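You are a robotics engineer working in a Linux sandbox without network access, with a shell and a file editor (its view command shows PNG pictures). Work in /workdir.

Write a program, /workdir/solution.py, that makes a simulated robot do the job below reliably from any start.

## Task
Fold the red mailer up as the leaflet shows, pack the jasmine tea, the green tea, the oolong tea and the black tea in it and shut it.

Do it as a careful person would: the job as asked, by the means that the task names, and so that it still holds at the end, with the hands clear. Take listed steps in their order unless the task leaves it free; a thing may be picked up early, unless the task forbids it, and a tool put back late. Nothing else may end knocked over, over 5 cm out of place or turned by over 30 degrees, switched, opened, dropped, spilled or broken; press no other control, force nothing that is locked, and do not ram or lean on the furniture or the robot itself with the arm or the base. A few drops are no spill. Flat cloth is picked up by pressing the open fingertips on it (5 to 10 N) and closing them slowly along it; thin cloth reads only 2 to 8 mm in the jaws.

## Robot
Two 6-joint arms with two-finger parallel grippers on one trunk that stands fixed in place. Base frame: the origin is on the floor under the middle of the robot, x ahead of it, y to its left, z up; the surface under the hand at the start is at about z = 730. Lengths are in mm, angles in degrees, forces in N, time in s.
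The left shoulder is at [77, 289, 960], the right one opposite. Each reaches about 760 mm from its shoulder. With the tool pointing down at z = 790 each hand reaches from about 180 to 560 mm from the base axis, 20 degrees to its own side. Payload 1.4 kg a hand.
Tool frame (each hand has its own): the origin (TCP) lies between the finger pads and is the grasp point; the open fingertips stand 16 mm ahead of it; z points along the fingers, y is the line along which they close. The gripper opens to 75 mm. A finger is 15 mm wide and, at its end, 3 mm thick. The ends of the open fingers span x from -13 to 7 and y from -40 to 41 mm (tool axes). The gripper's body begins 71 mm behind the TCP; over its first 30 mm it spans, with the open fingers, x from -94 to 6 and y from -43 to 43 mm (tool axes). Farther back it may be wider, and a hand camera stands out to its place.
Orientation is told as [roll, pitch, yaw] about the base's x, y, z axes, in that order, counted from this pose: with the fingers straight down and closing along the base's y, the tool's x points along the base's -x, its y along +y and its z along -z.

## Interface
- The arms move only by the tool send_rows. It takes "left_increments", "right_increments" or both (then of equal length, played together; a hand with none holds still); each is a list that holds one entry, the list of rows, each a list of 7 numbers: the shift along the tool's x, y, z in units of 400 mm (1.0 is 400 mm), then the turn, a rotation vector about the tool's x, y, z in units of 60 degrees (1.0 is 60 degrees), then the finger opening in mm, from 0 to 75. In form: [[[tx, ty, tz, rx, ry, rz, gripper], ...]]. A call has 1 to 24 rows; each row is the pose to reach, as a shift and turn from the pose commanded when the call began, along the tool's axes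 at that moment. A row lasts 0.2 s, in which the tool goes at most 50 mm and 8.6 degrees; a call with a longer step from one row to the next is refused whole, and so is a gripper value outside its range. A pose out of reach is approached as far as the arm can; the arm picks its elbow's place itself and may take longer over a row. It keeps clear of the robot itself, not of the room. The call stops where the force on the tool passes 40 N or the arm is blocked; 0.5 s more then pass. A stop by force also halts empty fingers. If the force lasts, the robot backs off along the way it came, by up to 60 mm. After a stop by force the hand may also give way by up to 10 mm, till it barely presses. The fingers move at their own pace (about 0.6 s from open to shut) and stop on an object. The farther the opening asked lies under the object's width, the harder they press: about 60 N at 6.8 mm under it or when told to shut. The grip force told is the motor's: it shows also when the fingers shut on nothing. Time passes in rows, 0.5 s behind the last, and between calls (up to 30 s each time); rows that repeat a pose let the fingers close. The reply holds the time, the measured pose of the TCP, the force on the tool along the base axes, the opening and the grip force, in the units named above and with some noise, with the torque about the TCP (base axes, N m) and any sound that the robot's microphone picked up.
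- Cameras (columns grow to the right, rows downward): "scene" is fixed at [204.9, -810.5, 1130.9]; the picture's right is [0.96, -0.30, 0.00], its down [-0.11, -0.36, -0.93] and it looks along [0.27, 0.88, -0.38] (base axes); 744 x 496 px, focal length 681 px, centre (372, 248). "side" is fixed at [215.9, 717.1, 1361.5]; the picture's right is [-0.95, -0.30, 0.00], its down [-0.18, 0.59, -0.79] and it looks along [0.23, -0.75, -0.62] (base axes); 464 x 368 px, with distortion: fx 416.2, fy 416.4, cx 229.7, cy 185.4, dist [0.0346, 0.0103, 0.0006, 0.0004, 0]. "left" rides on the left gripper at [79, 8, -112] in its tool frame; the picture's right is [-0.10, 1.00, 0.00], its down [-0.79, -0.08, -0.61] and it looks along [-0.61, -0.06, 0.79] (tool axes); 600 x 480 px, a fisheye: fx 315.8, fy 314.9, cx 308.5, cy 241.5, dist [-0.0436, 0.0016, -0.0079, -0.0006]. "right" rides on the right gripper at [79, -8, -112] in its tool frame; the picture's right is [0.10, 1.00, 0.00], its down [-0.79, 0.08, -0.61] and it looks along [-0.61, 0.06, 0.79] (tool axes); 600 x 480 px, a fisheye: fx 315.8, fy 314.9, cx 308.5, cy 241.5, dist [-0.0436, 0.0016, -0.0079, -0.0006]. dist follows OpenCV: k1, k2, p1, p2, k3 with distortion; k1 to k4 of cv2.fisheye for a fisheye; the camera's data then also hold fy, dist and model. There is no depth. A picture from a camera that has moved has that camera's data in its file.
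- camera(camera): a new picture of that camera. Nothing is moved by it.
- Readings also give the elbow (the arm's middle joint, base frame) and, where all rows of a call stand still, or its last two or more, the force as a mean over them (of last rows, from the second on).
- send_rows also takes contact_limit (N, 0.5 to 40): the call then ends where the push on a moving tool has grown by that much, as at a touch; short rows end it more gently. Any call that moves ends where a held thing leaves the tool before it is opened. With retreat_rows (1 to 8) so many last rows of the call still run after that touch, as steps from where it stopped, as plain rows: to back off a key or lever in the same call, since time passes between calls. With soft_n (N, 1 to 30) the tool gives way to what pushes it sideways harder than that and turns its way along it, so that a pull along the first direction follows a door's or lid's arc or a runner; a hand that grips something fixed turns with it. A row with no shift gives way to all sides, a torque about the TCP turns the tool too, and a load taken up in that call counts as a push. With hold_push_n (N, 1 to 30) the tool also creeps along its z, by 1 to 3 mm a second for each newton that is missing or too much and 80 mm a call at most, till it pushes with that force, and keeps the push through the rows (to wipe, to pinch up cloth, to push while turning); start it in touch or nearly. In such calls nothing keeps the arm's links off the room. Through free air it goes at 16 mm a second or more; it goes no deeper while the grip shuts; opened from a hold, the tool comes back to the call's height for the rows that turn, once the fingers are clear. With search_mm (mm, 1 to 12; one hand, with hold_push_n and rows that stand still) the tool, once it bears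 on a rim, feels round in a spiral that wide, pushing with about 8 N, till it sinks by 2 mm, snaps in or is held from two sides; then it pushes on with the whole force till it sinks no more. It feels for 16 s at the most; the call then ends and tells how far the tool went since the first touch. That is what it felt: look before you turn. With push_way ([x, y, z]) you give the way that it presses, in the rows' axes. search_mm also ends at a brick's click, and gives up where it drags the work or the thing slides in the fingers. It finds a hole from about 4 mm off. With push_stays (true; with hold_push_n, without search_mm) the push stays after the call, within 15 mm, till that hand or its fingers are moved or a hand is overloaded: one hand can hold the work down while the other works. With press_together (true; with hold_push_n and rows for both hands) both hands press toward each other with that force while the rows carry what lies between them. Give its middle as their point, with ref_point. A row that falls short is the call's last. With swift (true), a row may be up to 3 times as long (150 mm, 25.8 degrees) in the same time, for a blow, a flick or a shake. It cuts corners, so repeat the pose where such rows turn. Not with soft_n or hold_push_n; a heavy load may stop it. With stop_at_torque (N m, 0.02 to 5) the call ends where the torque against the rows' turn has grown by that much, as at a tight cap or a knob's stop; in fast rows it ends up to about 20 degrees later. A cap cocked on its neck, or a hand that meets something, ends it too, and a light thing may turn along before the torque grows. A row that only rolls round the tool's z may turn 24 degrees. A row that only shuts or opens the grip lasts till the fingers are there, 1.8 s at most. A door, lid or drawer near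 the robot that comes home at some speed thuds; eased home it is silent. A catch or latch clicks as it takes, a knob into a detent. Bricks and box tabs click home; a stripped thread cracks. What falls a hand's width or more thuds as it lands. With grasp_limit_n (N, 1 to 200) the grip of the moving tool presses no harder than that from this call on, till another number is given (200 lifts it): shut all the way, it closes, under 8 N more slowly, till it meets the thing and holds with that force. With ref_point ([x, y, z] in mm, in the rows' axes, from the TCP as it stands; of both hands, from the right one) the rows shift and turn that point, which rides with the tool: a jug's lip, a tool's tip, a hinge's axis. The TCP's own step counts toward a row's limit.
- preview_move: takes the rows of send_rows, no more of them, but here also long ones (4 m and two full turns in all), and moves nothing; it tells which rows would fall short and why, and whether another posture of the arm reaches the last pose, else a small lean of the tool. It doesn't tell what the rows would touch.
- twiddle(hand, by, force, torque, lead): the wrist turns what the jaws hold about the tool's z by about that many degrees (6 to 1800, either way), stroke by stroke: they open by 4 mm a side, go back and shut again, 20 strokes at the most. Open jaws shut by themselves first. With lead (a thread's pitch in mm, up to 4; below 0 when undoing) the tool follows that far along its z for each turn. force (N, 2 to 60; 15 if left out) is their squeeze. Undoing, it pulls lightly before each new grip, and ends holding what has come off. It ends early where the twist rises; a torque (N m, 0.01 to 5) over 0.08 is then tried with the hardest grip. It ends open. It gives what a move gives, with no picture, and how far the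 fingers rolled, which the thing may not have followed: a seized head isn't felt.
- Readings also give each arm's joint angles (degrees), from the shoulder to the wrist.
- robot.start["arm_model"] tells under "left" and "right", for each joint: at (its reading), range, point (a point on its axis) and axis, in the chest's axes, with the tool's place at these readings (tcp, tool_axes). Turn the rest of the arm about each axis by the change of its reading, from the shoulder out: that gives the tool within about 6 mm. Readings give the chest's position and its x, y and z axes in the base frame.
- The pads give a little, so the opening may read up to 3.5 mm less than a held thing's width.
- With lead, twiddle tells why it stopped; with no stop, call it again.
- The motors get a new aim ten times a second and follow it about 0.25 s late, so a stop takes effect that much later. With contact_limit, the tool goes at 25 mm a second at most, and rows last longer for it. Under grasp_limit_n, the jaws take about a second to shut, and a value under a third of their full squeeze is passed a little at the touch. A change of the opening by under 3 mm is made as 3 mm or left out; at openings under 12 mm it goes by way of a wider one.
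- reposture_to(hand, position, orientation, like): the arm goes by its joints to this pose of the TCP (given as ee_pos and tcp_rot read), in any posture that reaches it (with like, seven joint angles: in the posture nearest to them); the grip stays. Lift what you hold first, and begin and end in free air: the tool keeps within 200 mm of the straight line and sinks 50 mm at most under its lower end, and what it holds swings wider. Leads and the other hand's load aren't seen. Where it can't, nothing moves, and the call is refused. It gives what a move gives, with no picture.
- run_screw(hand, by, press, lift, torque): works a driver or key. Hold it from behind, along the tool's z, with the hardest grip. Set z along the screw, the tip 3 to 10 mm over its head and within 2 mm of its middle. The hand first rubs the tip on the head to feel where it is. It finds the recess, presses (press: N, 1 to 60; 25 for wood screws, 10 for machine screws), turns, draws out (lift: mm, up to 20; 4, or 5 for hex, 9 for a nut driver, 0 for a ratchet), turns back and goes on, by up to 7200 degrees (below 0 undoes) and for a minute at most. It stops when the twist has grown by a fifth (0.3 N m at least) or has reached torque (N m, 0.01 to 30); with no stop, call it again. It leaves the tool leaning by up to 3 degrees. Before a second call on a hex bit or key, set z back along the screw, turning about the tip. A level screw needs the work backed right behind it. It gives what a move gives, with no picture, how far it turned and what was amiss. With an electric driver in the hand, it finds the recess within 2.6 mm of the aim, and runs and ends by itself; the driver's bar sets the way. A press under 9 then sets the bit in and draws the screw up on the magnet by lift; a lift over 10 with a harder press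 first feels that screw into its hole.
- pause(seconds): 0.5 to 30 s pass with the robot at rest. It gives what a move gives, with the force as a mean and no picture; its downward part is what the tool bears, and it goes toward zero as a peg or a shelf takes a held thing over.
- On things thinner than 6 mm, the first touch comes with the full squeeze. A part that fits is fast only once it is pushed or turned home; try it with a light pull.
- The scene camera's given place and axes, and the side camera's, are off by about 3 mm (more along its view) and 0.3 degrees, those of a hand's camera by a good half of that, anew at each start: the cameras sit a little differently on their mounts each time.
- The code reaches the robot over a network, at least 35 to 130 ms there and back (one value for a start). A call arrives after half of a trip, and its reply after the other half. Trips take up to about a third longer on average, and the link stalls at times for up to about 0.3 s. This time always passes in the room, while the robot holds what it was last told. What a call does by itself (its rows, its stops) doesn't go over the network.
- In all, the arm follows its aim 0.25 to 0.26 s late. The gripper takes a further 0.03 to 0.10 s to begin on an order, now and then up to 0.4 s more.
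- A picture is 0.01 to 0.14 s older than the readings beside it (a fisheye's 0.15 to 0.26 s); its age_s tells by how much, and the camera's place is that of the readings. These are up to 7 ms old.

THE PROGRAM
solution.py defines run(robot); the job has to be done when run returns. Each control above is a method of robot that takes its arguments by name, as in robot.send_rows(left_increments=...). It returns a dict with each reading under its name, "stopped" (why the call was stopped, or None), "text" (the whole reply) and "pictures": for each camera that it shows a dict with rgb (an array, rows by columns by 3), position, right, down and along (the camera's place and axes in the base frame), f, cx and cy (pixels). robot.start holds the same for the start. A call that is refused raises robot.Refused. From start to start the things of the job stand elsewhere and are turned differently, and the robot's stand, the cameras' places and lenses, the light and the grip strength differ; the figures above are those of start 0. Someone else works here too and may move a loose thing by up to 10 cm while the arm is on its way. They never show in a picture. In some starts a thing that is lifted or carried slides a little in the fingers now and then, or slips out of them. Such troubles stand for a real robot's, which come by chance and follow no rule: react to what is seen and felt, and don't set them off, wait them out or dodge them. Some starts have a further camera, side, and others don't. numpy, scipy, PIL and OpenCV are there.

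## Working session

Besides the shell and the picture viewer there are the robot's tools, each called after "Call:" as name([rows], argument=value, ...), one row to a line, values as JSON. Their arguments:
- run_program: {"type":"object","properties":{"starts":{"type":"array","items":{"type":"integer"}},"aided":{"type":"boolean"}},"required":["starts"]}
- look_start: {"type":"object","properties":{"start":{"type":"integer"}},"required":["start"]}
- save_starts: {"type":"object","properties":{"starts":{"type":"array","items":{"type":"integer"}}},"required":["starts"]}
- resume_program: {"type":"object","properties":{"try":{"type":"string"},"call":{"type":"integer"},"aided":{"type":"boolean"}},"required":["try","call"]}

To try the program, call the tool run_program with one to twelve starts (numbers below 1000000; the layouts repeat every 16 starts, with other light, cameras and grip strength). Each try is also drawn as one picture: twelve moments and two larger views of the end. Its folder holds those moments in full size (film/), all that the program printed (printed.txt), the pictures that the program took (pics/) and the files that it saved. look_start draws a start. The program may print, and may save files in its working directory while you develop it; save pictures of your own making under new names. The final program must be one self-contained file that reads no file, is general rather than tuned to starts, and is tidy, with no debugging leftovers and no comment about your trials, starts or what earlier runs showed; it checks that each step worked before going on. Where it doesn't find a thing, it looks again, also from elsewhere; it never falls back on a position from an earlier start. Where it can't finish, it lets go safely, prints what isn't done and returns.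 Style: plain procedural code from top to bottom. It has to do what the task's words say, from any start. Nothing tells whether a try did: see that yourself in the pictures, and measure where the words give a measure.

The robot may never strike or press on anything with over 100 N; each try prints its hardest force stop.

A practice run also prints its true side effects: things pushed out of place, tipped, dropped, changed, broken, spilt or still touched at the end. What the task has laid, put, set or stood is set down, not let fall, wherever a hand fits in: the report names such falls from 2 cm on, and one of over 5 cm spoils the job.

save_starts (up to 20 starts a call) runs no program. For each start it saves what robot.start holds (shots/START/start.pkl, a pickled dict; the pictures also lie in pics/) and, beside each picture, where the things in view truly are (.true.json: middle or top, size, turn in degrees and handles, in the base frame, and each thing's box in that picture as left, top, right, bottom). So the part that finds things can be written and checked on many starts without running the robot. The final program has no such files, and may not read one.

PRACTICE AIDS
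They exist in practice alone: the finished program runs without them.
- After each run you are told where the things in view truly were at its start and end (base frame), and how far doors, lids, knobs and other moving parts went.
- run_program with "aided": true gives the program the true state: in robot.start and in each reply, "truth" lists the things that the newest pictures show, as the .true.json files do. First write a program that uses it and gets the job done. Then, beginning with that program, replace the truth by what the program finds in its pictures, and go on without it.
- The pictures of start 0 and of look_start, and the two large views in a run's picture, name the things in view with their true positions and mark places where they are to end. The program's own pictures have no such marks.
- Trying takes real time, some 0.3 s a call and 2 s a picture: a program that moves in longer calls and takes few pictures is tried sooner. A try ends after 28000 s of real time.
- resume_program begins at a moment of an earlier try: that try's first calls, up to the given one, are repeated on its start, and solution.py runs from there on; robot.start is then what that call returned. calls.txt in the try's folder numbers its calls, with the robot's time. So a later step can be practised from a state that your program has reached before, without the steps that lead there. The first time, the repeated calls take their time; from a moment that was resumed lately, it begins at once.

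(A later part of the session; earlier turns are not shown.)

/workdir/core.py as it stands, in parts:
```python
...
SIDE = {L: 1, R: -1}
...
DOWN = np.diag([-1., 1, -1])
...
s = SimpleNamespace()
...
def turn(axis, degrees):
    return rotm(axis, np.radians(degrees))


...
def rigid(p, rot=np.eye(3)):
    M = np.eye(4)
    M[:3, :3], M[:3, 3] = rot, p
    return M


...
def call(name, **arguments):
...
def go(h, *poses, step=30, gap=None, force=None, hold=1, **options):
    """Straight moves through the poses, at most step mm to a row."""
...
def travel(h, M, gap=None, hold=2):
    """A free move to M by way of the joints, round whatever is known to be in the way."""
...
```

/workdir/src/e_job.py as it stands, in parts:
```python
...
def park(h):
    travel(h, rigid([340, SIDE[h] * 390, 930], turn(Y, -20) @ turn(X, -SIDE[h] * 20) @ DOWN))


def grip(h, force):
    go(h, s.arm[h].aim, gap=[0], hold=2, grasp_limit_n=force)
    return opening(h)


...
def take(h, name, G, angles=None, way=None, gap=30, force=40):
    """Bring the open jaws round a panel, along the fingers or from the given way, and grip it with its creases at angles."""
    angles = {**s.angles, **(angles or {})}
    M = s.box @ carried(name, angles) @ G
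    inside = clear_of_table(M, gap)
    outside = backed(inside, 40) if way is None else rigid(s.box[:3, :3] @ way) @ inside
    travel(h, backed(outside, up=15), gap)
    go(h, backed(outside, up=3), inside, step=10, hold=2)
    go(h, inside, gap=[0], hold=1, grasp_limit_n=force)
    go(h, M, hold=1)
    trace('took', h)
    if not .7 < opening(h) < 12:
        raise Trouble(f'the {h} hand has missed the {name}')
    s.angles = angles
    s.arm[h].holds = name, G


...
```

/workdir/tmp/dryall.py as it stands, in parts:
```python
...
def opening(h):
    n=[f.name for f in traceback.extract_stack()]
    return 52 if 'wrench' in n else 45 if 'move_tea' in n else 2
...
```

```bash
cd /workdir; cat src/f_steps.py
```

```text
# ---------------------------------------------------------------- finding things

def find_and_calibrate():
    s.box, _ = find_blank([snap(c, s.robot.start['pictures'][c]) for c in s.fixed])
    for h in HANDS:
        park(h)
    views = [snap(c) for c in s.fixed]
    s.box = fit_mailer(views, find_blank(views)[0], {}, (10, 10, 4), {}, (3, .3), (12, 8, 6, 6)).box
    for c in s.fixed:
        sight(c)
    middle = apply(s.box, [50, 0, 0])
    shift = np.clip((middle - [440, 0, 0]) * [.6, .6, 0], [-35, -70, 0], [25, 70, 0])
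    for h in HANDS:
        for x, y, z, yaw, pitch, lean in ((430, 150, 860, -10, 15, 40), (440, 60, 830, 10, 20, 0), (400, -20, 820, 45, 40, 5),
                                          (330, 60, 830, 95, 5, 0), (430, 70, 810, 90, 42, -5), (450, 140, 810, 30, 0, 25)):
            poses = [at(shift * k + [x, SIDE[h] * y, z], attitude(h, yaw, pitch, lean), frame=np.eye(4)) for k in (1, .5, 0)]
            travel(h, max(poses, key=lambda M: min(ease(h, [M]), 10)), 60, hold=3)
            if sight(h) and len(s.sightings) % 2 == 0:
                calibrate()
        park(h)
    worst = calibrate()
    trace(f'calibrated {len(s.sightings)} {worst:.1f} {s.box[:3, 3]} {heading(s.box):.1f}')


def find_teas(names):
    for h in HANDS:
        travel(h, rigid([335, SIDE[h] * 300, 920], turn(Y, -3) @ DOWN), 75, hold=3)
    views = [snap(c) for c in (*s.fixed, *HANDS)]
    for name in names:
        s.teas[name], quality = find_tea(name, views, (450, 0, s.table), (280, 520))
        trace(f'{name} {s.teas[name][:2, 3]} {heading(s.teas[name]):.0f} {quality:.2f}')
    for h in HANDS:
        park(h)


# ---------------------------------------------------------------- the teas

def tea_grasp(yaw, pitch, lean=0):
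    """The tool across a tea's width, in the tea's frame."""
    return at([0, 0, 5], turn(Z, yaw) @ turn(Y, -pitch) @ turn(X, lean), frame=np.eye(4))


def crowding(name, place):
    """How unwelcome a place is for a tea because of the other teas."""
    return sum(max(0, 100 - norm((place - M)[:2, 3])) / 3 for n, M in s.teas.items() if n != name)


def plan_tea(name, goals, pitches):
    """The hand, grasp and goal that serve best to move a tea; goals are (place, how unwelcome)."""
    place, best = s.teas[name], (-99,)
    for h, yaw, pitch, lean in product(HANDS, (90, -90), pitches, (0, 10, -10, 20, -20)):
        unhandy = abs(pitch - pitches[0]) / 15 + abs(lean) / 3 + 2 * (SIDE[h] * place[1, 3] < 0)
        if 14 - unhandy > best[0]:
            G, level = tea_grasp(yaw, pitch, lean), tea_grasp(yaw, pitch)
            pick = min(ease(h, [place @ G, backed(place @ G, 35, 25)], 72, name), 14)
            for goal, unwelcome in goals:
                if pick - unhandy - unwelcome > best[0]:
                    goal = goal @ rigid(0, turn(Z, -yaw))
                    score = min(pick, ease(h, [goal @ level, backed(goal @ level, 30)], 56, name)) - unhandy - unwelcome
                    best = max(best, (score, h, G, level, goal), key=lambda b: b[0])
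    trace(f'plan {name} {best[0]:.0f} {best[1:2]}')
    return best


def move_tea(name, goals, pitches=(15, 0, 30, 42), height=35):
    """Pick a tea up and set it down on the best of the goals, whose x axes give the way of its long side."""
    for _ in range(4):
        score, *choice = plan_tea(name, goals, pitches)
        if score < -6:
            raise Trouble(f'the {name} is out of reach')
        h, G, level, goal = choice
        park(OTHER[h])
        travel(h, backed(s.teas[name] @ G, 35, 25), 72, hold=3)
        place, quality = find_tea(name, [snap(h)], s.teas[name][:3, 3], (130, 130))
        place = place @ rigid(0, turn(Z, 180 * (abs(wrap(heading(place) - heading(s.teas[name]))) > 90)))
        moved, s.teas[name] = apart(place, s.teas[name]), place
        trace(f'close {name} {place[:2, 3]} {heading(place):.0f} {quality:.2f} {moved[0]:.0f}')
        if moved[0] < 20 and moved[1] < 15:
            break
    a = s.arm[h]
    go(h, backed(place @ G, 30, 5), place @ G, step=10, hold=2)
    if not 38 < grip(h, 10) < 52:
        raise Trouble(f'the {h} hand has missed the {name}')
    trace('tea', h)
    del s.teas[name]
    a.holds = name, level
    go(h, backed(a.aim, up=40), step=15)
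    M = goal @ level
    travel(h, backed(M, height / 3, height), hold=3)
    trace('above', h)
    go(h, backed(M, 3, height / 3), backed(M, up=8), step=10, hold=1)
    go(h, backed(M, up=-1), step=3, hold=2)
    trace('down', h)
    a.holds, s.teas[name] = None, goal
    go(h, a.aim, gap=[54], hold=0)
    go(h, backed(a.aim, 6, height / 2), backed(a.aim, height / 3, height), step=15, hold=1)


def station(y, heading, x=405):
    return on_table(x, y, heading)


def work_room():
    """A map, 4 mm to the pixel, of how far each spot of the table is from where the mailer and the hands will go."""
    mask = np.ones((240, 360), np.uint8)
    blank = [panel[3] for panel in PANELS.values()]
    left, right, wing, walls = ([(u0, v0), (u1, v0), (u1, v1), (u0, v1)] for u0, u1, v0, v1 in (
        (-30, 40, 200, 248), (-30, 40, -248, -200), (150, 225, 130, 215), (-115, 115, -190, 190)))
    first, second = station(40, 6, s.work_x), station(45, 18, s.work_x)
    uses = [(dragged(first, t), blank + [left if s.first == L else right]) for t in np.linspace(0, 1, 15)] + [(first, [left, right]), (second, blank + [wing])]
    for box, shapes in uses + [(station(*p), [walls]) for p in ((35, 10), (-10, 20), (35, -13), (-25, 14))]:
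        for shape in shapes:
            points = apply(box, np.c_[shape, np.zeros(len(shape))])
            cv2.fillPoly(mask, [np.int32((points[:, 1::-1] + [720, 0]) * 4)], 0, shift=4)
    return cv2.distanceTransform(mask, cv2.DIST_L2, 5) * 4


def tea_outline(place):
    return apply(place, [(x, y, 0) for x in (-23, 0, 23) for y in (-35, 0, 35)])


def make_room():
    """Move the teas that lie where the folding needs room a little aside."""
    blank = apply(s.box, RIM_POINT)
    s.far = max(640, blank[:, 0].max() + 10)
    s.work_x = np.clip(s.far - 285, 355, 372)
    teas, s.teas = s.teas, {}
    s.first = max(HANDS, key=lambda side: min(plan_lift(side)[0], plan_drag(side, station(40, 6, s.work_x))[0] / 4) + 3 * SIDE[side])
    s.teas = teas
    known = np.vstack([blank] + [tea_outline(place) for place in s.teas.values()])
    low, high = known.min(0), known.max(0)
    free = work_room()

    def clearance(place):
        i = np.clip((tea_outline(place)[:, :2] + [0, 720]) / 4 + .5, 0, [239, 359]).astype(int)
        return free[i[:, 0], i[:, 1]].min()

    for name in sorted(s.teas, key=lambda n: clearance(s.teas[n])):
        place = s.teas[name]
        if clearance(place) < 8:
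            goals = []
            for x in np.arange(max(low[0] + 40, 270), high[0] - 30, 15):
                for y in np.arange(low[1] + 14, 480, 15):
                    goal = on_table(x, y, np.degrees(np.arctan2(y - 300, x - 60)) * (y > 0))
                    goals.append((goal, norm((goal - place)[:2, 3]) / 100 + max(0, 20 - clearance(goal @ rigid(0, turn(Z, 90)))) / 2 + crowding(name, goal)))
            goals = sorted(goals, key=lambda g: g[1])[:40:4]
            move_tea(name, [(goal, unwelcome - goals[0][1]) for goal, unwelcome in goals])


# ---------------------------------------------------------------- the folding

def hold(h, place):
    """The hand takes its own side of the mailer, the other lets go, and the mailer is slid to place and pressed down."""
    other = OTHER[h]

    def slide(k, goal):
        if max(np.divide(apart(s.box, goal), (12, 4))) > 1:
            if not s.arm[OTHER[k]].holds:
                park(OTHER[k])
            swing([k], {}, goal, down=2)

    if not s.arm[h].holds:
        if h in s.latched:
            name, G = 'floor', at([0, SIDE[h] * 89, 35], turn(Y, -35), frame=np.eye(4))
        else:
            name, G = h + ' inner', grasp(h + ' inner', -10, 30, 25)
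        if s.arm[other].holds and s.arm[other].holds[0].endswith('inner'):
            grips = {h: (name, G), other: s.arm[other].holds}
            slide(other, max((between(s.box, place, t) for t in (0, .25, .5, .75, 1)), key=lambda box: min(
                10, *(ease(k, [backed(box @ carried(n, s.angles) @ K, 40, 15)]) for k, (n, K) in grips.items()))))
            anchor(other)
        travel(h, backed(s.box @ carried(name, s.angles) @ G, 40, 15), 30, hold=3)
        survey([h], {} if h in s.latched else {name: 6})
        take(h, name, G, force=20 if h in s.latched else 40)
    if s.arm[other].holds:
        let_go(other)
    slide(h, place)
    anchor(h)


def plan_lift(side):
    """The hand and attitude that serve best to give the flat inner wall of a side its first bend."""
    g, options = SIDE[side], []
    for h in HANDS:
        for yaw in (0, 180):
            for pitch in (25, 17, 33, 10, 41):
                rot = turn(Z, yaw) @ turn(Y, -pitch)
                poses = [lever_pose((0, g * 151), -g * Y, rot, *k) for k in ((-10, 72, 55), (0, 72), (23, 56), (46, 44))]
                options.append((min(ease(h, poses, 72), 14) - abs(pitch - 25) / 8 - 2 * (h != side), h, rot))
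    return max(options, key=lambda o: o[0])


def dragged(goal, t):
    """The mailer's place part way to goal; a wide turn is made mostly before it comes near the robot."""
    shifted = between(s.box, goal, t ** 2 if apart(s.box, goal)[1] > 75 else t)
    return rigid(shifted[:3, 3], between(s.box, goal, t)[:3, :3])


def plan_drag(side, goal):
    """The hand and grasp that bring the mailer farthest toward goal by a side's inner wall, and how far that is."""
    g, name = SIDE[side], side + ' inner'
    grasps = [(h, grasp(name, 0, 27, slant * toe, toe), abs(slant - 22) / 8 + 3 * (h != side))
              for h in HANDS for toe in (1, -1) for slant in (25, 12, 38, 0)]

    def holding(h, G, t, angle, gap=5):
        M = dragged(goal, t) @ carried(name, {name: angle}) @ G
        return ease(h, [M] if gap == 5 else [backed(rigid(dragged(goal, t)[:3, 1] * g * 36 * (angle < 50)) @ M, 40 * (angle > 50), 20)], gap)

    options = []
    for h, G, unhandy in grasps:
        least, way = holding(h, G, 0, 48 if bend(name) < 45 else 68, 36), 0
        for t in np.linspace(0, 1, 11):
            here = min(least, holding(h, G, t, 80))
            if here < 6:
                break
            least, way = here, t
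        curl = 0 if side in s.curled else np.clip(max(holding(h, G, t, 135) for t in (0, way)), 0, 14)
        options.append((way * 30 + min(least, 14) + curl - unhandy, h, G, way))
    score, h, G, way = max(options, key=lambda o: o[0])
    if way < 1:
        way = max((min(10, holding(h, G, t, 58, 30), max(min(holding(k, K, t, 68, 36), holding(k, K, min(t + .3, 1), 80))
                                                         for k, K, _ in grasps)), t) for t in np.arange(0, way + .01, .1))[1]
    curl = max((min(holding(h, G, t, 135), 14), t) for t in (0, way))
    return score, h, G, way, None if curl[0] < 5 or side in s.curled else curl[1]


def free_hand(h):
    if s.arm[h].holds:
        let_go(h)
    if not s.arm[OTHER[h]].holds:
        park(OTHER[h])


def curl_side(side):
    """Bend the inner wall of a side up, bring the mailer to the middle by it and crease it well."""
    g, name = SIDE[side], side + ' inner'
    goal = station(40, 6, s.work_x)
    if bend(name) < 20:
        score, h, rot = plan_lift(side)
        trace(f'lift {side} {h} {score:.0f}')
        free_hand(h)
        wrench(h, (0, g * 151), -g * Y, 62, rot, (46, 46))
        s.angles[name] = 30
        survey([h], {name: 15, side + ' top': 2})
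    for _ in range(4):
        score, h, G, way, curl = plan_drag(side, goal)
        trace(f'take {side} {h} {score:.0f} {way:.1f} {curl}')
        free_hand(h)
        if bend(name) < 45:
            take(h, name, G, {name: 48}, (0, g * 36, 0), 36)
        else:
            take(h, name, G, {name: bend(name) + 10}, gap=40)
        if s.arm[OTHER[h]].holds:
            let_go(OTHER[h])
            park(OTHER[h])
        swing([h], {name: 80}, hold=0)
        for t, place in [(t, dragged(goal, t)) for t in np.linspace(0, way, int(apart(s.box, goal)[1] / 30) + 2)]:
            if t:
                swing([h], {}, place)
            if curl is not None and t >= curl:
                swing([h], {side + ' top': 55})
                swing([h], {side + ' top': 0}, hold=0)
                s.curled.add(side)
                curl = None
        swing([h], {name: 58})
        if way < 1 or h != side:
            let_go(h)
            s.angles[name] = 58 if side in s.curled else 38
        survey(HANDS, {name: 10}, (8, 8, 4))
        if way == 1 and side in s.curled:
            return
    raise Trouble('the mailer could not be brought to the middle')


def raise_back():
    """Crease the left wing, and by it crank the back wall far over."""
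    wing = 'left wing'
    hold(R, station(45, 18, s.work_x))
    rots = [turn(Y, -pitch) for pitch in (32, 38, 44)]
    rot = max(rots, key=lambda r: min(ease(L, [lever_pose((180, 75), -Y, r, *k) for k in ((0, 72), (42, 44))], 72), 10))
    travel(L, lever_pose((180, 75), -Y, rot, -10, 72, 55), 72, hold=3)
    survey([L])
    wrench(L, (180, 75), -Y, 57, rot, (42, 42))
    s.angles[wing] = 27
    survey([L], {wing: 10})
    take(L, wing, grasp(wing, 182, 25, -15), {wing: 48}, (0, 36, 0), 36)
    swing([L], {'back': 30, wing: 30})
    swing([L], {'back': 70, wing: 8})
    swing(HANDS, {}, station(-12, 20, 402))
    anchor(R)
    regrip(L, grasp(wing, 187, 22, -58), 50)
    swing([L], {'back': 110, wing: 3})
    swing([L], {'back': 142, wing: 0})
    swing([L], {'back': 76, wing: -4})
    let_go(L, back=60)
    s.angles.update({'back': 66, wing: 10})
    survey([L], {'back': 10, 'lid': 4, wing: 8})


def raise_front():
    """Crease the front wall, push it over, and press it down hard enough for it to stand upright."""
    hold(R, station(35, 10, 402))
    rot = attitude(L, 90, 25)
    travel(L, lever_pose((-50, 50), X, rot, -10, 72, 55), 72, hold=3)
    survey([L], {'back': 3})
    wrench(L, (-50, 50), X, 64, rot, (24, 34, 34))
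    s.angles['front'] = 22
    survey([L], {'front': 15})
    rot, point = attitude(L, 90, 20, -25), (2, -18, 16)
    travel(L, at([-130, 40, 25], rot, point), 36)
    go(L, at([-120, 40, 9], rot, point), step=10)
    overfold(L, 'front', 40, 45, [(11, rot), (90, rot), (155, attitude(L, 90, 20, -10)), (100, rot)], point)
    go(L, backed(s.arm[L].aim, 40, 30), force=np.zeros(3), hold=2)
    s.angles['front'] = 73
    survey([L], {'front': 10})
    A, B = aimed(L, 0, 30, -90), aimed(L, 0, 10, -90)
    poses, forces = arc('front', 30, 50, [(62, A), (100, A), (143, B)])
    travel(L, backed(poses[0], 15, 15), 0)
    go(L, poses[0], step=10)
    follow(L, poses, forces=forces, lever=TIP, hold=0)
    go(L, arc('front', 30, 50, [(140, B), (158, B)])[0][-1], force=s.box[:3, :3] @ [.3, 0, -.95] * 26, step=4, lever=TIP, hold=11)
    trace('forced', L)
    go(L, poses[-1], force=forces[-1], lever=TIP, step=5, hold=0)
    follow(L, poses[:1:-1], forces=np.zeros(3), hold=0)
    go(L, backed(s.arm[L].aim, 30, 20), hold=2)
    s.angles.update({'front': 88, 'left front ear': -25, 'right front ear': -25})
    survey([L], {'front': 6, 'left front ear': 10, 'right front ear': 10, 'back': 3})


def fold_front_ear(h):
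    name = h + ' front ear'
    sweep(h, name, -85, 35, [(-46, -10, 15, -85), (20, -45, 45, -105), (90, -100, 40, -95), (168, -110, 40, -95), (110, -100, 40, -95)])
    s.angles['front'] -= 12
    survey([h], {name: 10, 'front': 8})


def fold_back_ear(h, table):
    name = h + ' back ear'
    sweep(h, name, 87, 36, table)
    s.angles['back'] -= 12 * (bend(name) > 70)
    survey([h], {name: 10, 'back': 8})


def right_front(h):
    """Push the front wall upright again."""
    rot = aimed(h, 0, 30, -90)
    keys = [(min(62, bend('front') - 8), rot), (96, rot), (78, rot)]
    first = arc('front', SIDE[h] * 40, 45, keys)[0][0]
    travel(h, backed(first, 15, 15), 0)
    go(h, first, step=10)
    overfold(h, 'front', SIDE[h] * 40, 45, keys)
    s.angles['front'] = 89
    go(h, backed(s.arm[h].aim, 30, 40), force=np.zeros(3), hold=2)


def astride(h, v, z, tilt, u=34, point=TIP):
    return at([u, SIDE[h] * v, z], turn(X, -SIDE[h] * tilt) @ turn(Y, -54), point)


def raise_side(h):
    """Carry the outer wall of a side upright once, so that it stays raised."""
    if not s.arm[h].holds:
        take(h, h + ' inner', grasp(h + ' inner', -10, 30, 25))
    for outer, inner in ((30, 45), (60, 28), (94, 12), (50, 45)):
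        swing([h], {h + ' outer': outer, h + ' inner': inner}, hold=0)
    let_go(h, back=25, up=28)
    s.angles.update({h + ' outer': 38, h + ' inner': 52})


def roll_side(h):
    """Scoop the side up between the open jaws, roll its inner wall in over the ears and rock it home."""
    throat = (13, 0, -72)
    travel(h, astride(h, 186, 54, 50, 34), 48, hold=3)
    survey([h], {h + ' outer': 8, h + ' inner': 8, 'front': 4, 'back': 4})
    for v, z, tilt, gap in ((160, 59, 50, 48), (130, 68, 50, 48), (103, 68, 48, 50), (74, 62, 45, 52), (73, 50, 31, 46),
                            (74, 42, 17, 39), (76.5, 36, 6, 32), (84.5, 31, 0, 15)):
        go(h, astride(h, v, z, tilt), gap=gap, step=10, hold=0)
        trace(str((v, z)), h)
        if tilt == 45 and not s.latched:
            swing([OTHER[h]], {'back': 89}, down=6)
    heard = s.heard
    go(h, astride(h, 86, 62, 0, -44, throat), step=4, lever=throat, hold=0)
    go(h, astride(h, 86, 62, -9, -44, throat), step=4, force=-Z * 12, lever=throat, hold=0)
    for force in (20, 24, 27, 30, 32):
        follow(h, [astride(h, 86, 62, -roll, -44, throat) for roll in (12, 15, 15, 12, 9, 6, 6, 9, 12)], forces=[-Z * force], lever=throat)
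        trace(str(force), h, throat)
        if s.heard >= heard + 2:
            s.latched.add(h)
            break
    go(h, s.arm[h].aim, force=np.zeros(3), lever=throat)
    go(h, astride(h, 89, 72, 0, -44, throat), gap=[30], lever=throat, hold=0)
    go(h, backed(s.arm[h].aim, up=45), hold=2)
    s.angles.update({h + ' outer': 90, h + ' top': 85, h + ' inner': 95, h + ' front ear': 90, h + ' back ear': 90})
    survey([h], {'front': 4, 'back': 4})
    if h not in s.latched:
        raise Trouble(f'the {h} wall has not clicked home')


def fold_ears():
    hold(R, station(-10, 20, 400))
    survey([L], {'back': 3})
    fold_front_ear(L)
    fold_back_ear(L, [(-18, -150, 45, 90), (30, -90, 45, 30), (90, -45, 40, 35), (168, -10, 50, 20), (110, -45, 42, 30)])
    hold(L, station(30, -15))
    survey([R], {'back': 3})
    fold_back_ear(R, [(-20, -100, 30, 70), (30, -75, 40, 40), (90, -60, 40, 20), (112, -55, 40, 17), (70, -62, 40, 25)])
    fold_front_ear(R)
    right_front(R)


def left_wall():
    hold(L, station(38, -12, 408))
    survey([R], {'right back ear': 5, 'back': 5, 'front': 4})
    take(R, 'right back ear', grasp('right back ear', 90, 34, -36))
    swing([R], {'back': 77}, down=6)
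    raise_side(L)
    roll_side(L)


def right_wall():
    hold(L, station(-25, 14))
    survey([R], {'right back ear': 5, 'back': 4})
    sweep(R, 'right back ear', 97, 36, [(0, -50, 46, -95), (168, -50, 46, -95), (110, -50, 46, -95)])
    survey([R], {'right back ear': 8, 'back': 4})
    raise_side(R)
    roll_side(R)


def pack():
    hold(R, station(0, 0))
    let_go(R)
    survey(HANDS, {'back': 2, 'lid': 3})
    stacks = {1: 0, -1: 0}
    while len(s.packed) < 4:
        g = min(stacks, key=stacks.get)
        name = max((n for n in s.teas if n not in s.packed), key=lambda n: g * s.teas[n][1, 3])
        slot = [(s.box @ rigid([1, g * 31, 2 + 20 * stacks[g]]), 0)]
        if plan_tea(name, slot, [36])[0] < 6:
            spots = [on_table(x, np.sign(s.teas[name][1, 3]) * y, 0) for x in (380, 440, 500) for y in (200, 260)]
            move_tea(name, [(spot, crowding(name, spot)) for spot in spots])
        move_tea(name, slot, [36], 66 - 16 * stacks[g])
        stacks[g] += 1
        s.packed.add(name)
```

```bash
cd /workdir; cat build.py; grep -n "def corner" -A32 steps.py; tail -20 runs/085_start6/printed.txt; tail -8 runs/085_start6/calls.txt | cut -c1-250
```

```text
import glob
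src=''.join(open(f).read() for f in sorted(glob.glob('/workdir/src/[a-z]_*.py')))
open('/workdir/core.py','w').write(src)
46:def corner(h,lean,tilt,gap,up=0,a=84):
47-    B=apply(carried('lid',{'back':90,'lid':lean}),[114.7+a,0,-up])
48-    return at(B,pointing(0,tilt,-SIDE[h]*90),(2,SIDE[h]*gap/2,16))
## find_and_calibrate() call 2 t 1.6
calibrated 13 1.3 [381.3 -31.4 729.3] 2.0 T 377 -31 2  
CHECKPOINT c34 call 34
## find_teas(TEA_TINT) call 34 t 55.4
jasmine tea [471. 258.] 90 0.85 T 377 -31 2  
green tea [ 579. -314.] 40 0.73 T 377 -31 2  
oolong tea [626. 260.] 125 0.82 T 377 -31 2  
black tea [ 285. -320.] 21 0.69 T 377 -31 2  
CHECKPOINT c42 call 42
## make_room() call 42 t 68.1
plan jasmine tea 14 ('left',) T 377 -31 2  
close jasmine tea [472. 260.] 90 0.82 2 T 377 -31 2  
ERR the left hand has missed the jasmine tea [('run', 6), ('steps', 88), ('<module>', 1), ('make_room', 1181), ('move_tea', 1117)]
end T 377 -31 2  
42 68.1 s send_rows
43 71.4 s send_rows
44 71.5 s camera
45 74.0 s send_rows
46 75.3 s send_rows
47 75.3 s camera
48 75.4 s camera
49 75.5 s camera
```

```bash
cd /workdir; ls runs/085_start6 runs/085_start6/pics | head -50; python - <<'E'
import re
p='src/e_job.py'; t=open(p).read()
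t=t.replace("""    travel(h, rigid([340, SIDE[h] * 390, 930], turn(Y, -20) @ turn(X, -SIDE[h] * 20) @ DOWN))""","""    travel(h, rigid([330, SIDE[h] * 230, 1010], turn(Y, -25) @ turn(X, -SIDE[h] * 10) @ DOWN))""")
t=t.replace("""    go(h, s.arm[h].aim, gap=[0], hold=2, grasp_limit_n=force)
    return opening(h)
""","""    \"\"\"Shut the jaws with that force, wait till they stand still, and tell their opening.\"\"\"
    go(h, s.arm[h].aim, gap=[0], hold=2, grasp_limit_n=force)
    for _ in range(5):
        before = opening(h)
        call('pause', seconds=.5)
        if before - opening(h) < .5:
            break
    return opening(h)
""")
t=t.replace("""    go(h, inside, gap=[0], hold=1, grasp_limit_n=force)
    go(h, M, hold=1)
""","""    grip(h, force)
    go(h, M, hold=1)
""")
open(p,'w').write(t)
E
python build.py; cd tmp; OMP_NUM_THREADS=1 timeout 500 python dryall.py 11 6 0 2>&1 | tail -40
```

```text
runs/085_start6:
c34.pkl
c42.pkl
calls.txt
film
film.png
pics
printed.txt
solution.py

runs/085_start6/pics:
000_left.json
000_left.png
000_right.json
000_right.png
000_scene.json
000_scene.png
000_side.json
000_side.png
006_scene.json
006_scene.png
007_side.json
007_side.png
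008_scene.json
008_scene.png
009_side.json
009_side.png
011_left.json
011_left.png
014_left.json
014_left.png
016_left.json
016_left.png
019_left.json
019_left.png
021_left.json
021_left.png
024_left.json
024_left.png
028_right.json
028_right.png
030_right.json
030_right.png
033_right.json
033_right.png
035_right.json
035_right.png
038_right.json
038_right.png
040_right.json
== 6 23 calls 240 rows 1s x 372 plan jasmine 14 ('left',)|ERR type object 'Rb' has no attribute 'Refused' [('make_room', 1187), ('move_tea', 1122), ('grip', 871), ('call', 346)]
== 0 23 calls 239 rows 1s x 372 plan jasmine 14 ('left',)|ERR type object 'Rb' has no attribute 'Refused' [('make_room', 1187), ('move_tea', 1122), ('grip', 871), ('call', 346)]
```

```bash
cd /workdir; cat tmp/dryall.py
```

```text
import sys; sys.path.insert(0,'/workdir'); sys.path.insert(0,'/workdir/tmp')
import core,pickle,traceback,time
from core import *
from teastat import truth
np.set_printoptions(precision=0,suppress=True,linewidth=200)
log={}
def send(plans,**kw):
    for h,rows in plans.items():
        a=s.arm[h]; worst={}; other=balls_now(OTHER[h]); F=folded(s.angles)
        for r in rows:
            b=arm_balls(a.true,r.q,r.gap); d=room(b[b[:,3]>4],other,F)
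            sp=np.degrees(np.minimum(r.told-a.range[:,0],a.range[:,1]-r.told)); d['j%d'%(sp.argmin()+1)]=sp.min(); d['reach']=np.degrees(r.q[2])-40
            for k,v in d.items(): worst[k]=min(worst.get(k,999),v)
        a.q=a.motors=r.q; a.gap=r.gap
        st=[f for f in traceback.extract_stack() if f.filename.endswith('core.py') and f.name not in('send','follow','go','play','grip','anchor')]
        key='>'.join(f.name for f in st[:3])+f':{st[0].lineno} '+h[0]
        for k,v in worst.items():
            if v<{'table':0,'mailer':-99 if st[-1].name in('swing','wrench','overfold','anchor') or a.holds else -5,'arm':3}.get(k,8 if k[0]=='j' else 5) and not (k.endswith('tea') and 'move_tea' in key and v>-12): log.setdefault(key,{})[k[:5]]=min(round(v),log.get(key,{}).get(k[:5],99))
    s.calls+=1; s.rows+=len(rows)
    s.heard+=2
core.send=send
def rest(h,lift=0):
    a=s.arm[h]; a.command=forward(a.read,a.motors)[0]; a.aim,a.aim_q,a.force,a.way,a.lost=tool(h),a.q,np.zeros(3),np.zeros(6),False
core.rest=rest
def opening(h):
    n=[f.name for f in traceback.extract_stack()]
    return 52 if 'wrench' in n else 45 if 'move_tea' in n else 2
core.opening=opening
core.survey=lambda *a,**k:None
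core.snap=lambda *a,**k:None
core.sight=lambda *a:False
core.calibrate=lambda:0
core.find_blank=lambda v:(s.true_box,1)
core.fit_mailer=lambda *a:SimpleNamespace(box=s.true_box)
core.find_tea=lambda name,*a:(s.teas.get(name,s.true_teas[name]),1)
notes=[]
core.trace=lambda tag,*a:notes.append(tag) if tag.split()[0] in('plan','lift','take') else None
def setup(k):
    st=pickle.load(open(f'/workdir/shots/{k}/start.pkl','rb')); T=truth(k)
    class Rb: start=st
    begin(Rb); s.calls=s.rows=0; m=T['red mailer']; s.true_box=on_table(*m['centre'][:2],m['yaw']+90)
    s.true_teas={n:on_table(*t['centre'][:2],t['yaw']) for n,t in T.items() if n.endswith(' tea')}
STEPS=['find_and_calibrate()','find_teas(TEA_TINT)','make_room()','curl_side(s.first)','curl_side(OTHER[s.first])','raise_back()','raise_front()','fold_ears()','left_wall()','right_wall()','pack()']
if __name__=='__main__':
  n=int(sys.argv[1])
  for k in map(int,sys.argv[2:]):
    setup(k); log.clear(); notes.clear(); t0=time.time()
    try:
        for st in STEPS[:n]: exec(st,core.__dict__)
    except Exception as e: notes.append(f'ERR {e} {[(f.name,f.lineno) for f in traceback.extract_tb(sys.exc_info()[2])][2:]}')
    print('==',k,s.calls,'calls',s.rows,'rows %.0fs'%(time.time()-t0),'x',int(s.__dict__.get('work_x',0)),'|'.join(notes).replace(' tea',''))
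    for key,v in log.items(): print('    ',key,v)
```

Call:
run_program(starts=[6], aided=true)

```text
start 6: the program ran to its end; ended at 360 s after 248 calls; force stops 0; side effects: present right inner is still touched; picture: runs/086_start6/film.png
truly, at the start (base frame, mm): red mailer middle [377.0, -31.0, 731.0], turned -88.0 degrees; jasmine tea middle [469.0, 258.0, 740.0], turned -90.0 degrees; red mailer inside top [381.0, -31.0, 732.0], turned -88.0 degrees; green tea middle [577.0, -320.0, 740.0], turned -141.0 degrees; oolong tea middle [625.0, 261.0, 740.0], turned 128.0 degrees; black tea middle [279.0, -320.0, 740.0], turned -158.0 degrees; red mailer right outer wall middle [381.0, -153.0, 731.0], turned to -0.0 degrees (shut 90.0, open 0.0); red mailer right wall top middle [382.0, -185.0, 731.0], turned to 0.0 degrees (shut 90.0, open 0.0); red mailer right front ear middle [296.0, -148.0, 731.0], turned to -0.0 degrees (shut 90.0, open 0.0); red mailer right inner wall middle [383.0, -216.0, 731.0], turned to 0.0 degrees (shut 90.0, open 0.0); red mailer left front ear middle [289.0, 80.0, 731.0], turned to -0.0 degrees (shut 90.0, open 0.0); red mailer right back ear middle [464.0, -142.0, 731.0], turned to 0.0 degrees (shut 90.0, open 0.0); red mailer front wall middle [291.0, -34.0, 731.0], turned to 0.0 degrees (shut 90.0, open 0.0); red mailer left outer wall middle [373.0, 90.0, 731.0], turned to -0.0 degrees (shut 90.0, open 0.0); red mailer left wall top middle [371.0, 122.0, 731.0], turned to 0.0 degrees (shut 90.0, open 0.0); red mailer back wall middle [462.0, -28.0, 731.0], turned to -0.0 degrees (shut 90.0, open 0.0)
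truly, at the end (base frame, mm): red mailer middle [404.0, -8.0, 731.0], turned -73.0 degrees; jasmine tea middle [438.0, 345.0, 740.0], turned -83.0 degrees; red mailer inside top [407.0, -7.0, 733.0], turned -73.0 degrees; green tea middle [577.0, -320.0, 740.0], turned -141.0 degrees; oolong tea middle [625.0, 261.0, 740.0], turned 128.0 degrees; black tea middle [279.0, -320.0, 740.0], turned -158.0 degrees; red mailer right inner wall middle [453.0, -173.0, 756.0], turned to 58.8 degrees (shut 90.0, open 0.0); red mailer right wall top middle [448.0, -155.0, 731.0], turned to -1.0 degrees (shut 90.0, open 0.0); red mailer right outer wall middle [438.0, -124.0, 731.0], turned to -0.0 degrees (shut 90.0, open 0.0); red mailer left front ear middle [314.0, 63.0, 767.0], turned to 78.9 degrees (shut 90.0, open 0.0); red mailer left inner wall middle [354.0, 157.0, 755.0], turned to 56.6 degrees (shut 90.0, open 0.0); red mailer right front ear middle [361.0, -140.0, 747.0], turned to 1.2 degrees (shut 90.0, open 0.0); red mailer right back ear middle [502.0, -97.0, 756.0], turned to 0.2 degrees (shut 90.0, open 0.0); red mailer left outer wall middle [369.0, 108.0, 731.0], turned to 0.1 degrees (shut 90.0, open 0.0); red mailer left wall top middle [360.0, 139.0, 731.0], turned to -0.5 degrees (shut 90.0, open 0.0); red mailer left back ear middle [438.0, 121.0, 756.0], turned to -1.2 degrees (shut 90.0, open 0.0)
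truly, parts that move: red mailer right outer wall turns from 90 (shut) to 0 (open) degrees: -0 at the start, -1.6 to 4.3 on the way, -0 at the end; red mailer right wall top turns from 90 (shut) to 0 (open) degrees: 0 at the start, -1 to 13 on the way, -1 at the end; red mailer right front ear turns from 90 (shut) to 0 (open) degrees: -0 at the start, -0 to 3.5 on the way, 1.2 at the end; red mailer right inner wall turns from 90 (shut) to 0 (open) degrees: 0 at the start, 0 to 121.6 on the way, 58.8 at the end; red mailer left front ear turns from 90 (shut) to 0 (open) degrees: -0 at the start, -0.1 to 148.8 on the way, 78.9 at the end; red mailer right back ear turns from 90 (shut) to 0 (open) degrees: 0 at the start, -5.6 to 0.5 on the way, 0.2 at the end; red mailer front wall turns from 90 (shut) to 0 (open) degrees: 0 at the start, 0 to 84.6 on the way, 34.4 at the end; red mailer left outer wall turns from 90 (shut) to 0 (open) degrees: -0 at the start, -1.8 to 1.3 on the way, 0.1 at the end
43 17  ri=59 lw=47
top l [183.   79.6  -0.3] g 44.8 4.3 F [-3.6, 3.6, 21.2]  T 372 43 17  ri=59 lw=63
  sv 155 off [ 5. -1.] 0.3 moved 1 0 q 0.90 n 388 lw 29/28
took l [181.4  98.   17.2] g 1.7 35.5 F [0.4, -0.4, 4.4]  T 372 43 17  ri=59 lw=47
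swung l [157.8 104.9  70.4] g 1.7 35.7 F [7.9, 1.2, -2.9]  T 367 43 19 3 ro=1 ri=60 back=15 lid=14 lw=27
swung l [ 96.5 106.3 116.8] g 1.7 36.0 F [5.6, 1.8, -3.2]  T 365 43 19 1 ri=59 lid=12 lw=7
swung l [ 97.6 107.8 117.7] g 1.7 35.4 F [-3.6, 2.1, 2.6]  T 392 -12 21 1 ri=58 lid=10 lw=8
swung l [ 14.8 110.7 127.2] g 1.4 57.2 F [3.5, 1.7, 3.5]  T 394 -15 20 5 ro=3 rt=1 rfe=2 ri=60 rbe=-3 li=57 lw=6
swung l [-39.1 113.6  84.5] g 1.7 56.8 F [0.5, 1.7, 5.4]  T 395 -16 20 4 ro=4 ri=59 rbe=-6 lo=-2 li=57 lw=4
swung l [ 89.7 113.5 119.8] g 1.4 57.2 F [-8.0, 2.0, -1.5]  T 399 -15 19 2 rfe=1 ri=61 li=57 lid=2 lbe=-1 lw=-3
  sv 176 off [ 7. -1.] 0.3 moved 3 1 q 0.89 n 531 back 67/15? lid 2/1 lw 14/13
CHECKPOINT c176 call 176
## raise_front() call 176 t 261.4
swung r [  -3.6 -171.7   22.1] g 1.7 35.0 F [4.1, -1.5, -0.1]  T 397 32 9  rfe=1 ri=59 back=67 lid=1 lw=13
  sv 183 off [ 5. -0.] 0.3 moved 3 1 q 0.94 n 529 back 66/67?
top l [-50.6  46.7   0.2] g 60.5 7.1 F [-4.2, 1.3, 24.0]  T 397 32 9  rfe=1 ri=59 front=30 li=57
top l [-48.   46.7   0.2] g 59.9 5.2 F [-4.9, 1.4, 21.8]  T 397 32 9  rfe=1 ri=59 front=49 li=57
top l [-47.7  46.2   0.5] g 55.7 5.2 F [-2.3, 1.5, 22.2]  T 397 32 9  rfe=1 ri=59 front=63 li=57
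  sv 212 off [7. 1.] 0.4 moved 2 0 q 0.94 n 514 front 25/28
over l [-34.2  46.7  12.3] g 35.0 1.0 F [-8.8, 2.4, 2.3]  T 420 31 4  rfe=1 ri=60 front=85 back=64
  sv 220 off [-20.  11.] 5.8 moved 6 1 q 0.12 n 81 front 73/52
forced l [-8.6 34.1  0.7] g 0.0 36.9 F [-9.5, 1.5, 19.0]  T 417 31 5  rfe=1 ri=60 front=42 back=62
  sv 230 off [-18.  -1.] 5.9 moved 3 0 q 0.44 n 316 front 86/42 lfe -24/-0 rfe -25/1 back 61/62
CHECKPOINT c230 call 230
## fold_ears() call 230 t 337.1
swung r [  -2.7 -168.6   21.4] g 1.7 35.4 F [-4.7, 0.6, 3.0]  T 398 -8 19  rfe=1 ri=58 front=42 back=62 lw=13
  sv 236 off [ 4. -1.] -0.2 moved 2 1 q 0.66 n 517 back 62/62
over l [-53.9  56.1  29.4] g 0.0 37.0 F [-3.7, 3.4, 2.1]  T 404 -8 17  rfe=1 ri=59 lfe=149 front=34 li=57
  sv 245 off [3. 0.] -0.3 moved 6 2 q 0.81 n 467 lfe 87/79 front 55/34?
ERR the left hand cannot take that pose [('run', 6), ('steps', 88), ('<module>', 1), ('fold_ears', 1443), ('fold_back_ear', 1379), ('sweep', 961), ('travel', 493)]
end T 404 -8 17  rfe=1 ri=59 lfe=79 li=57 lbe=-1
```

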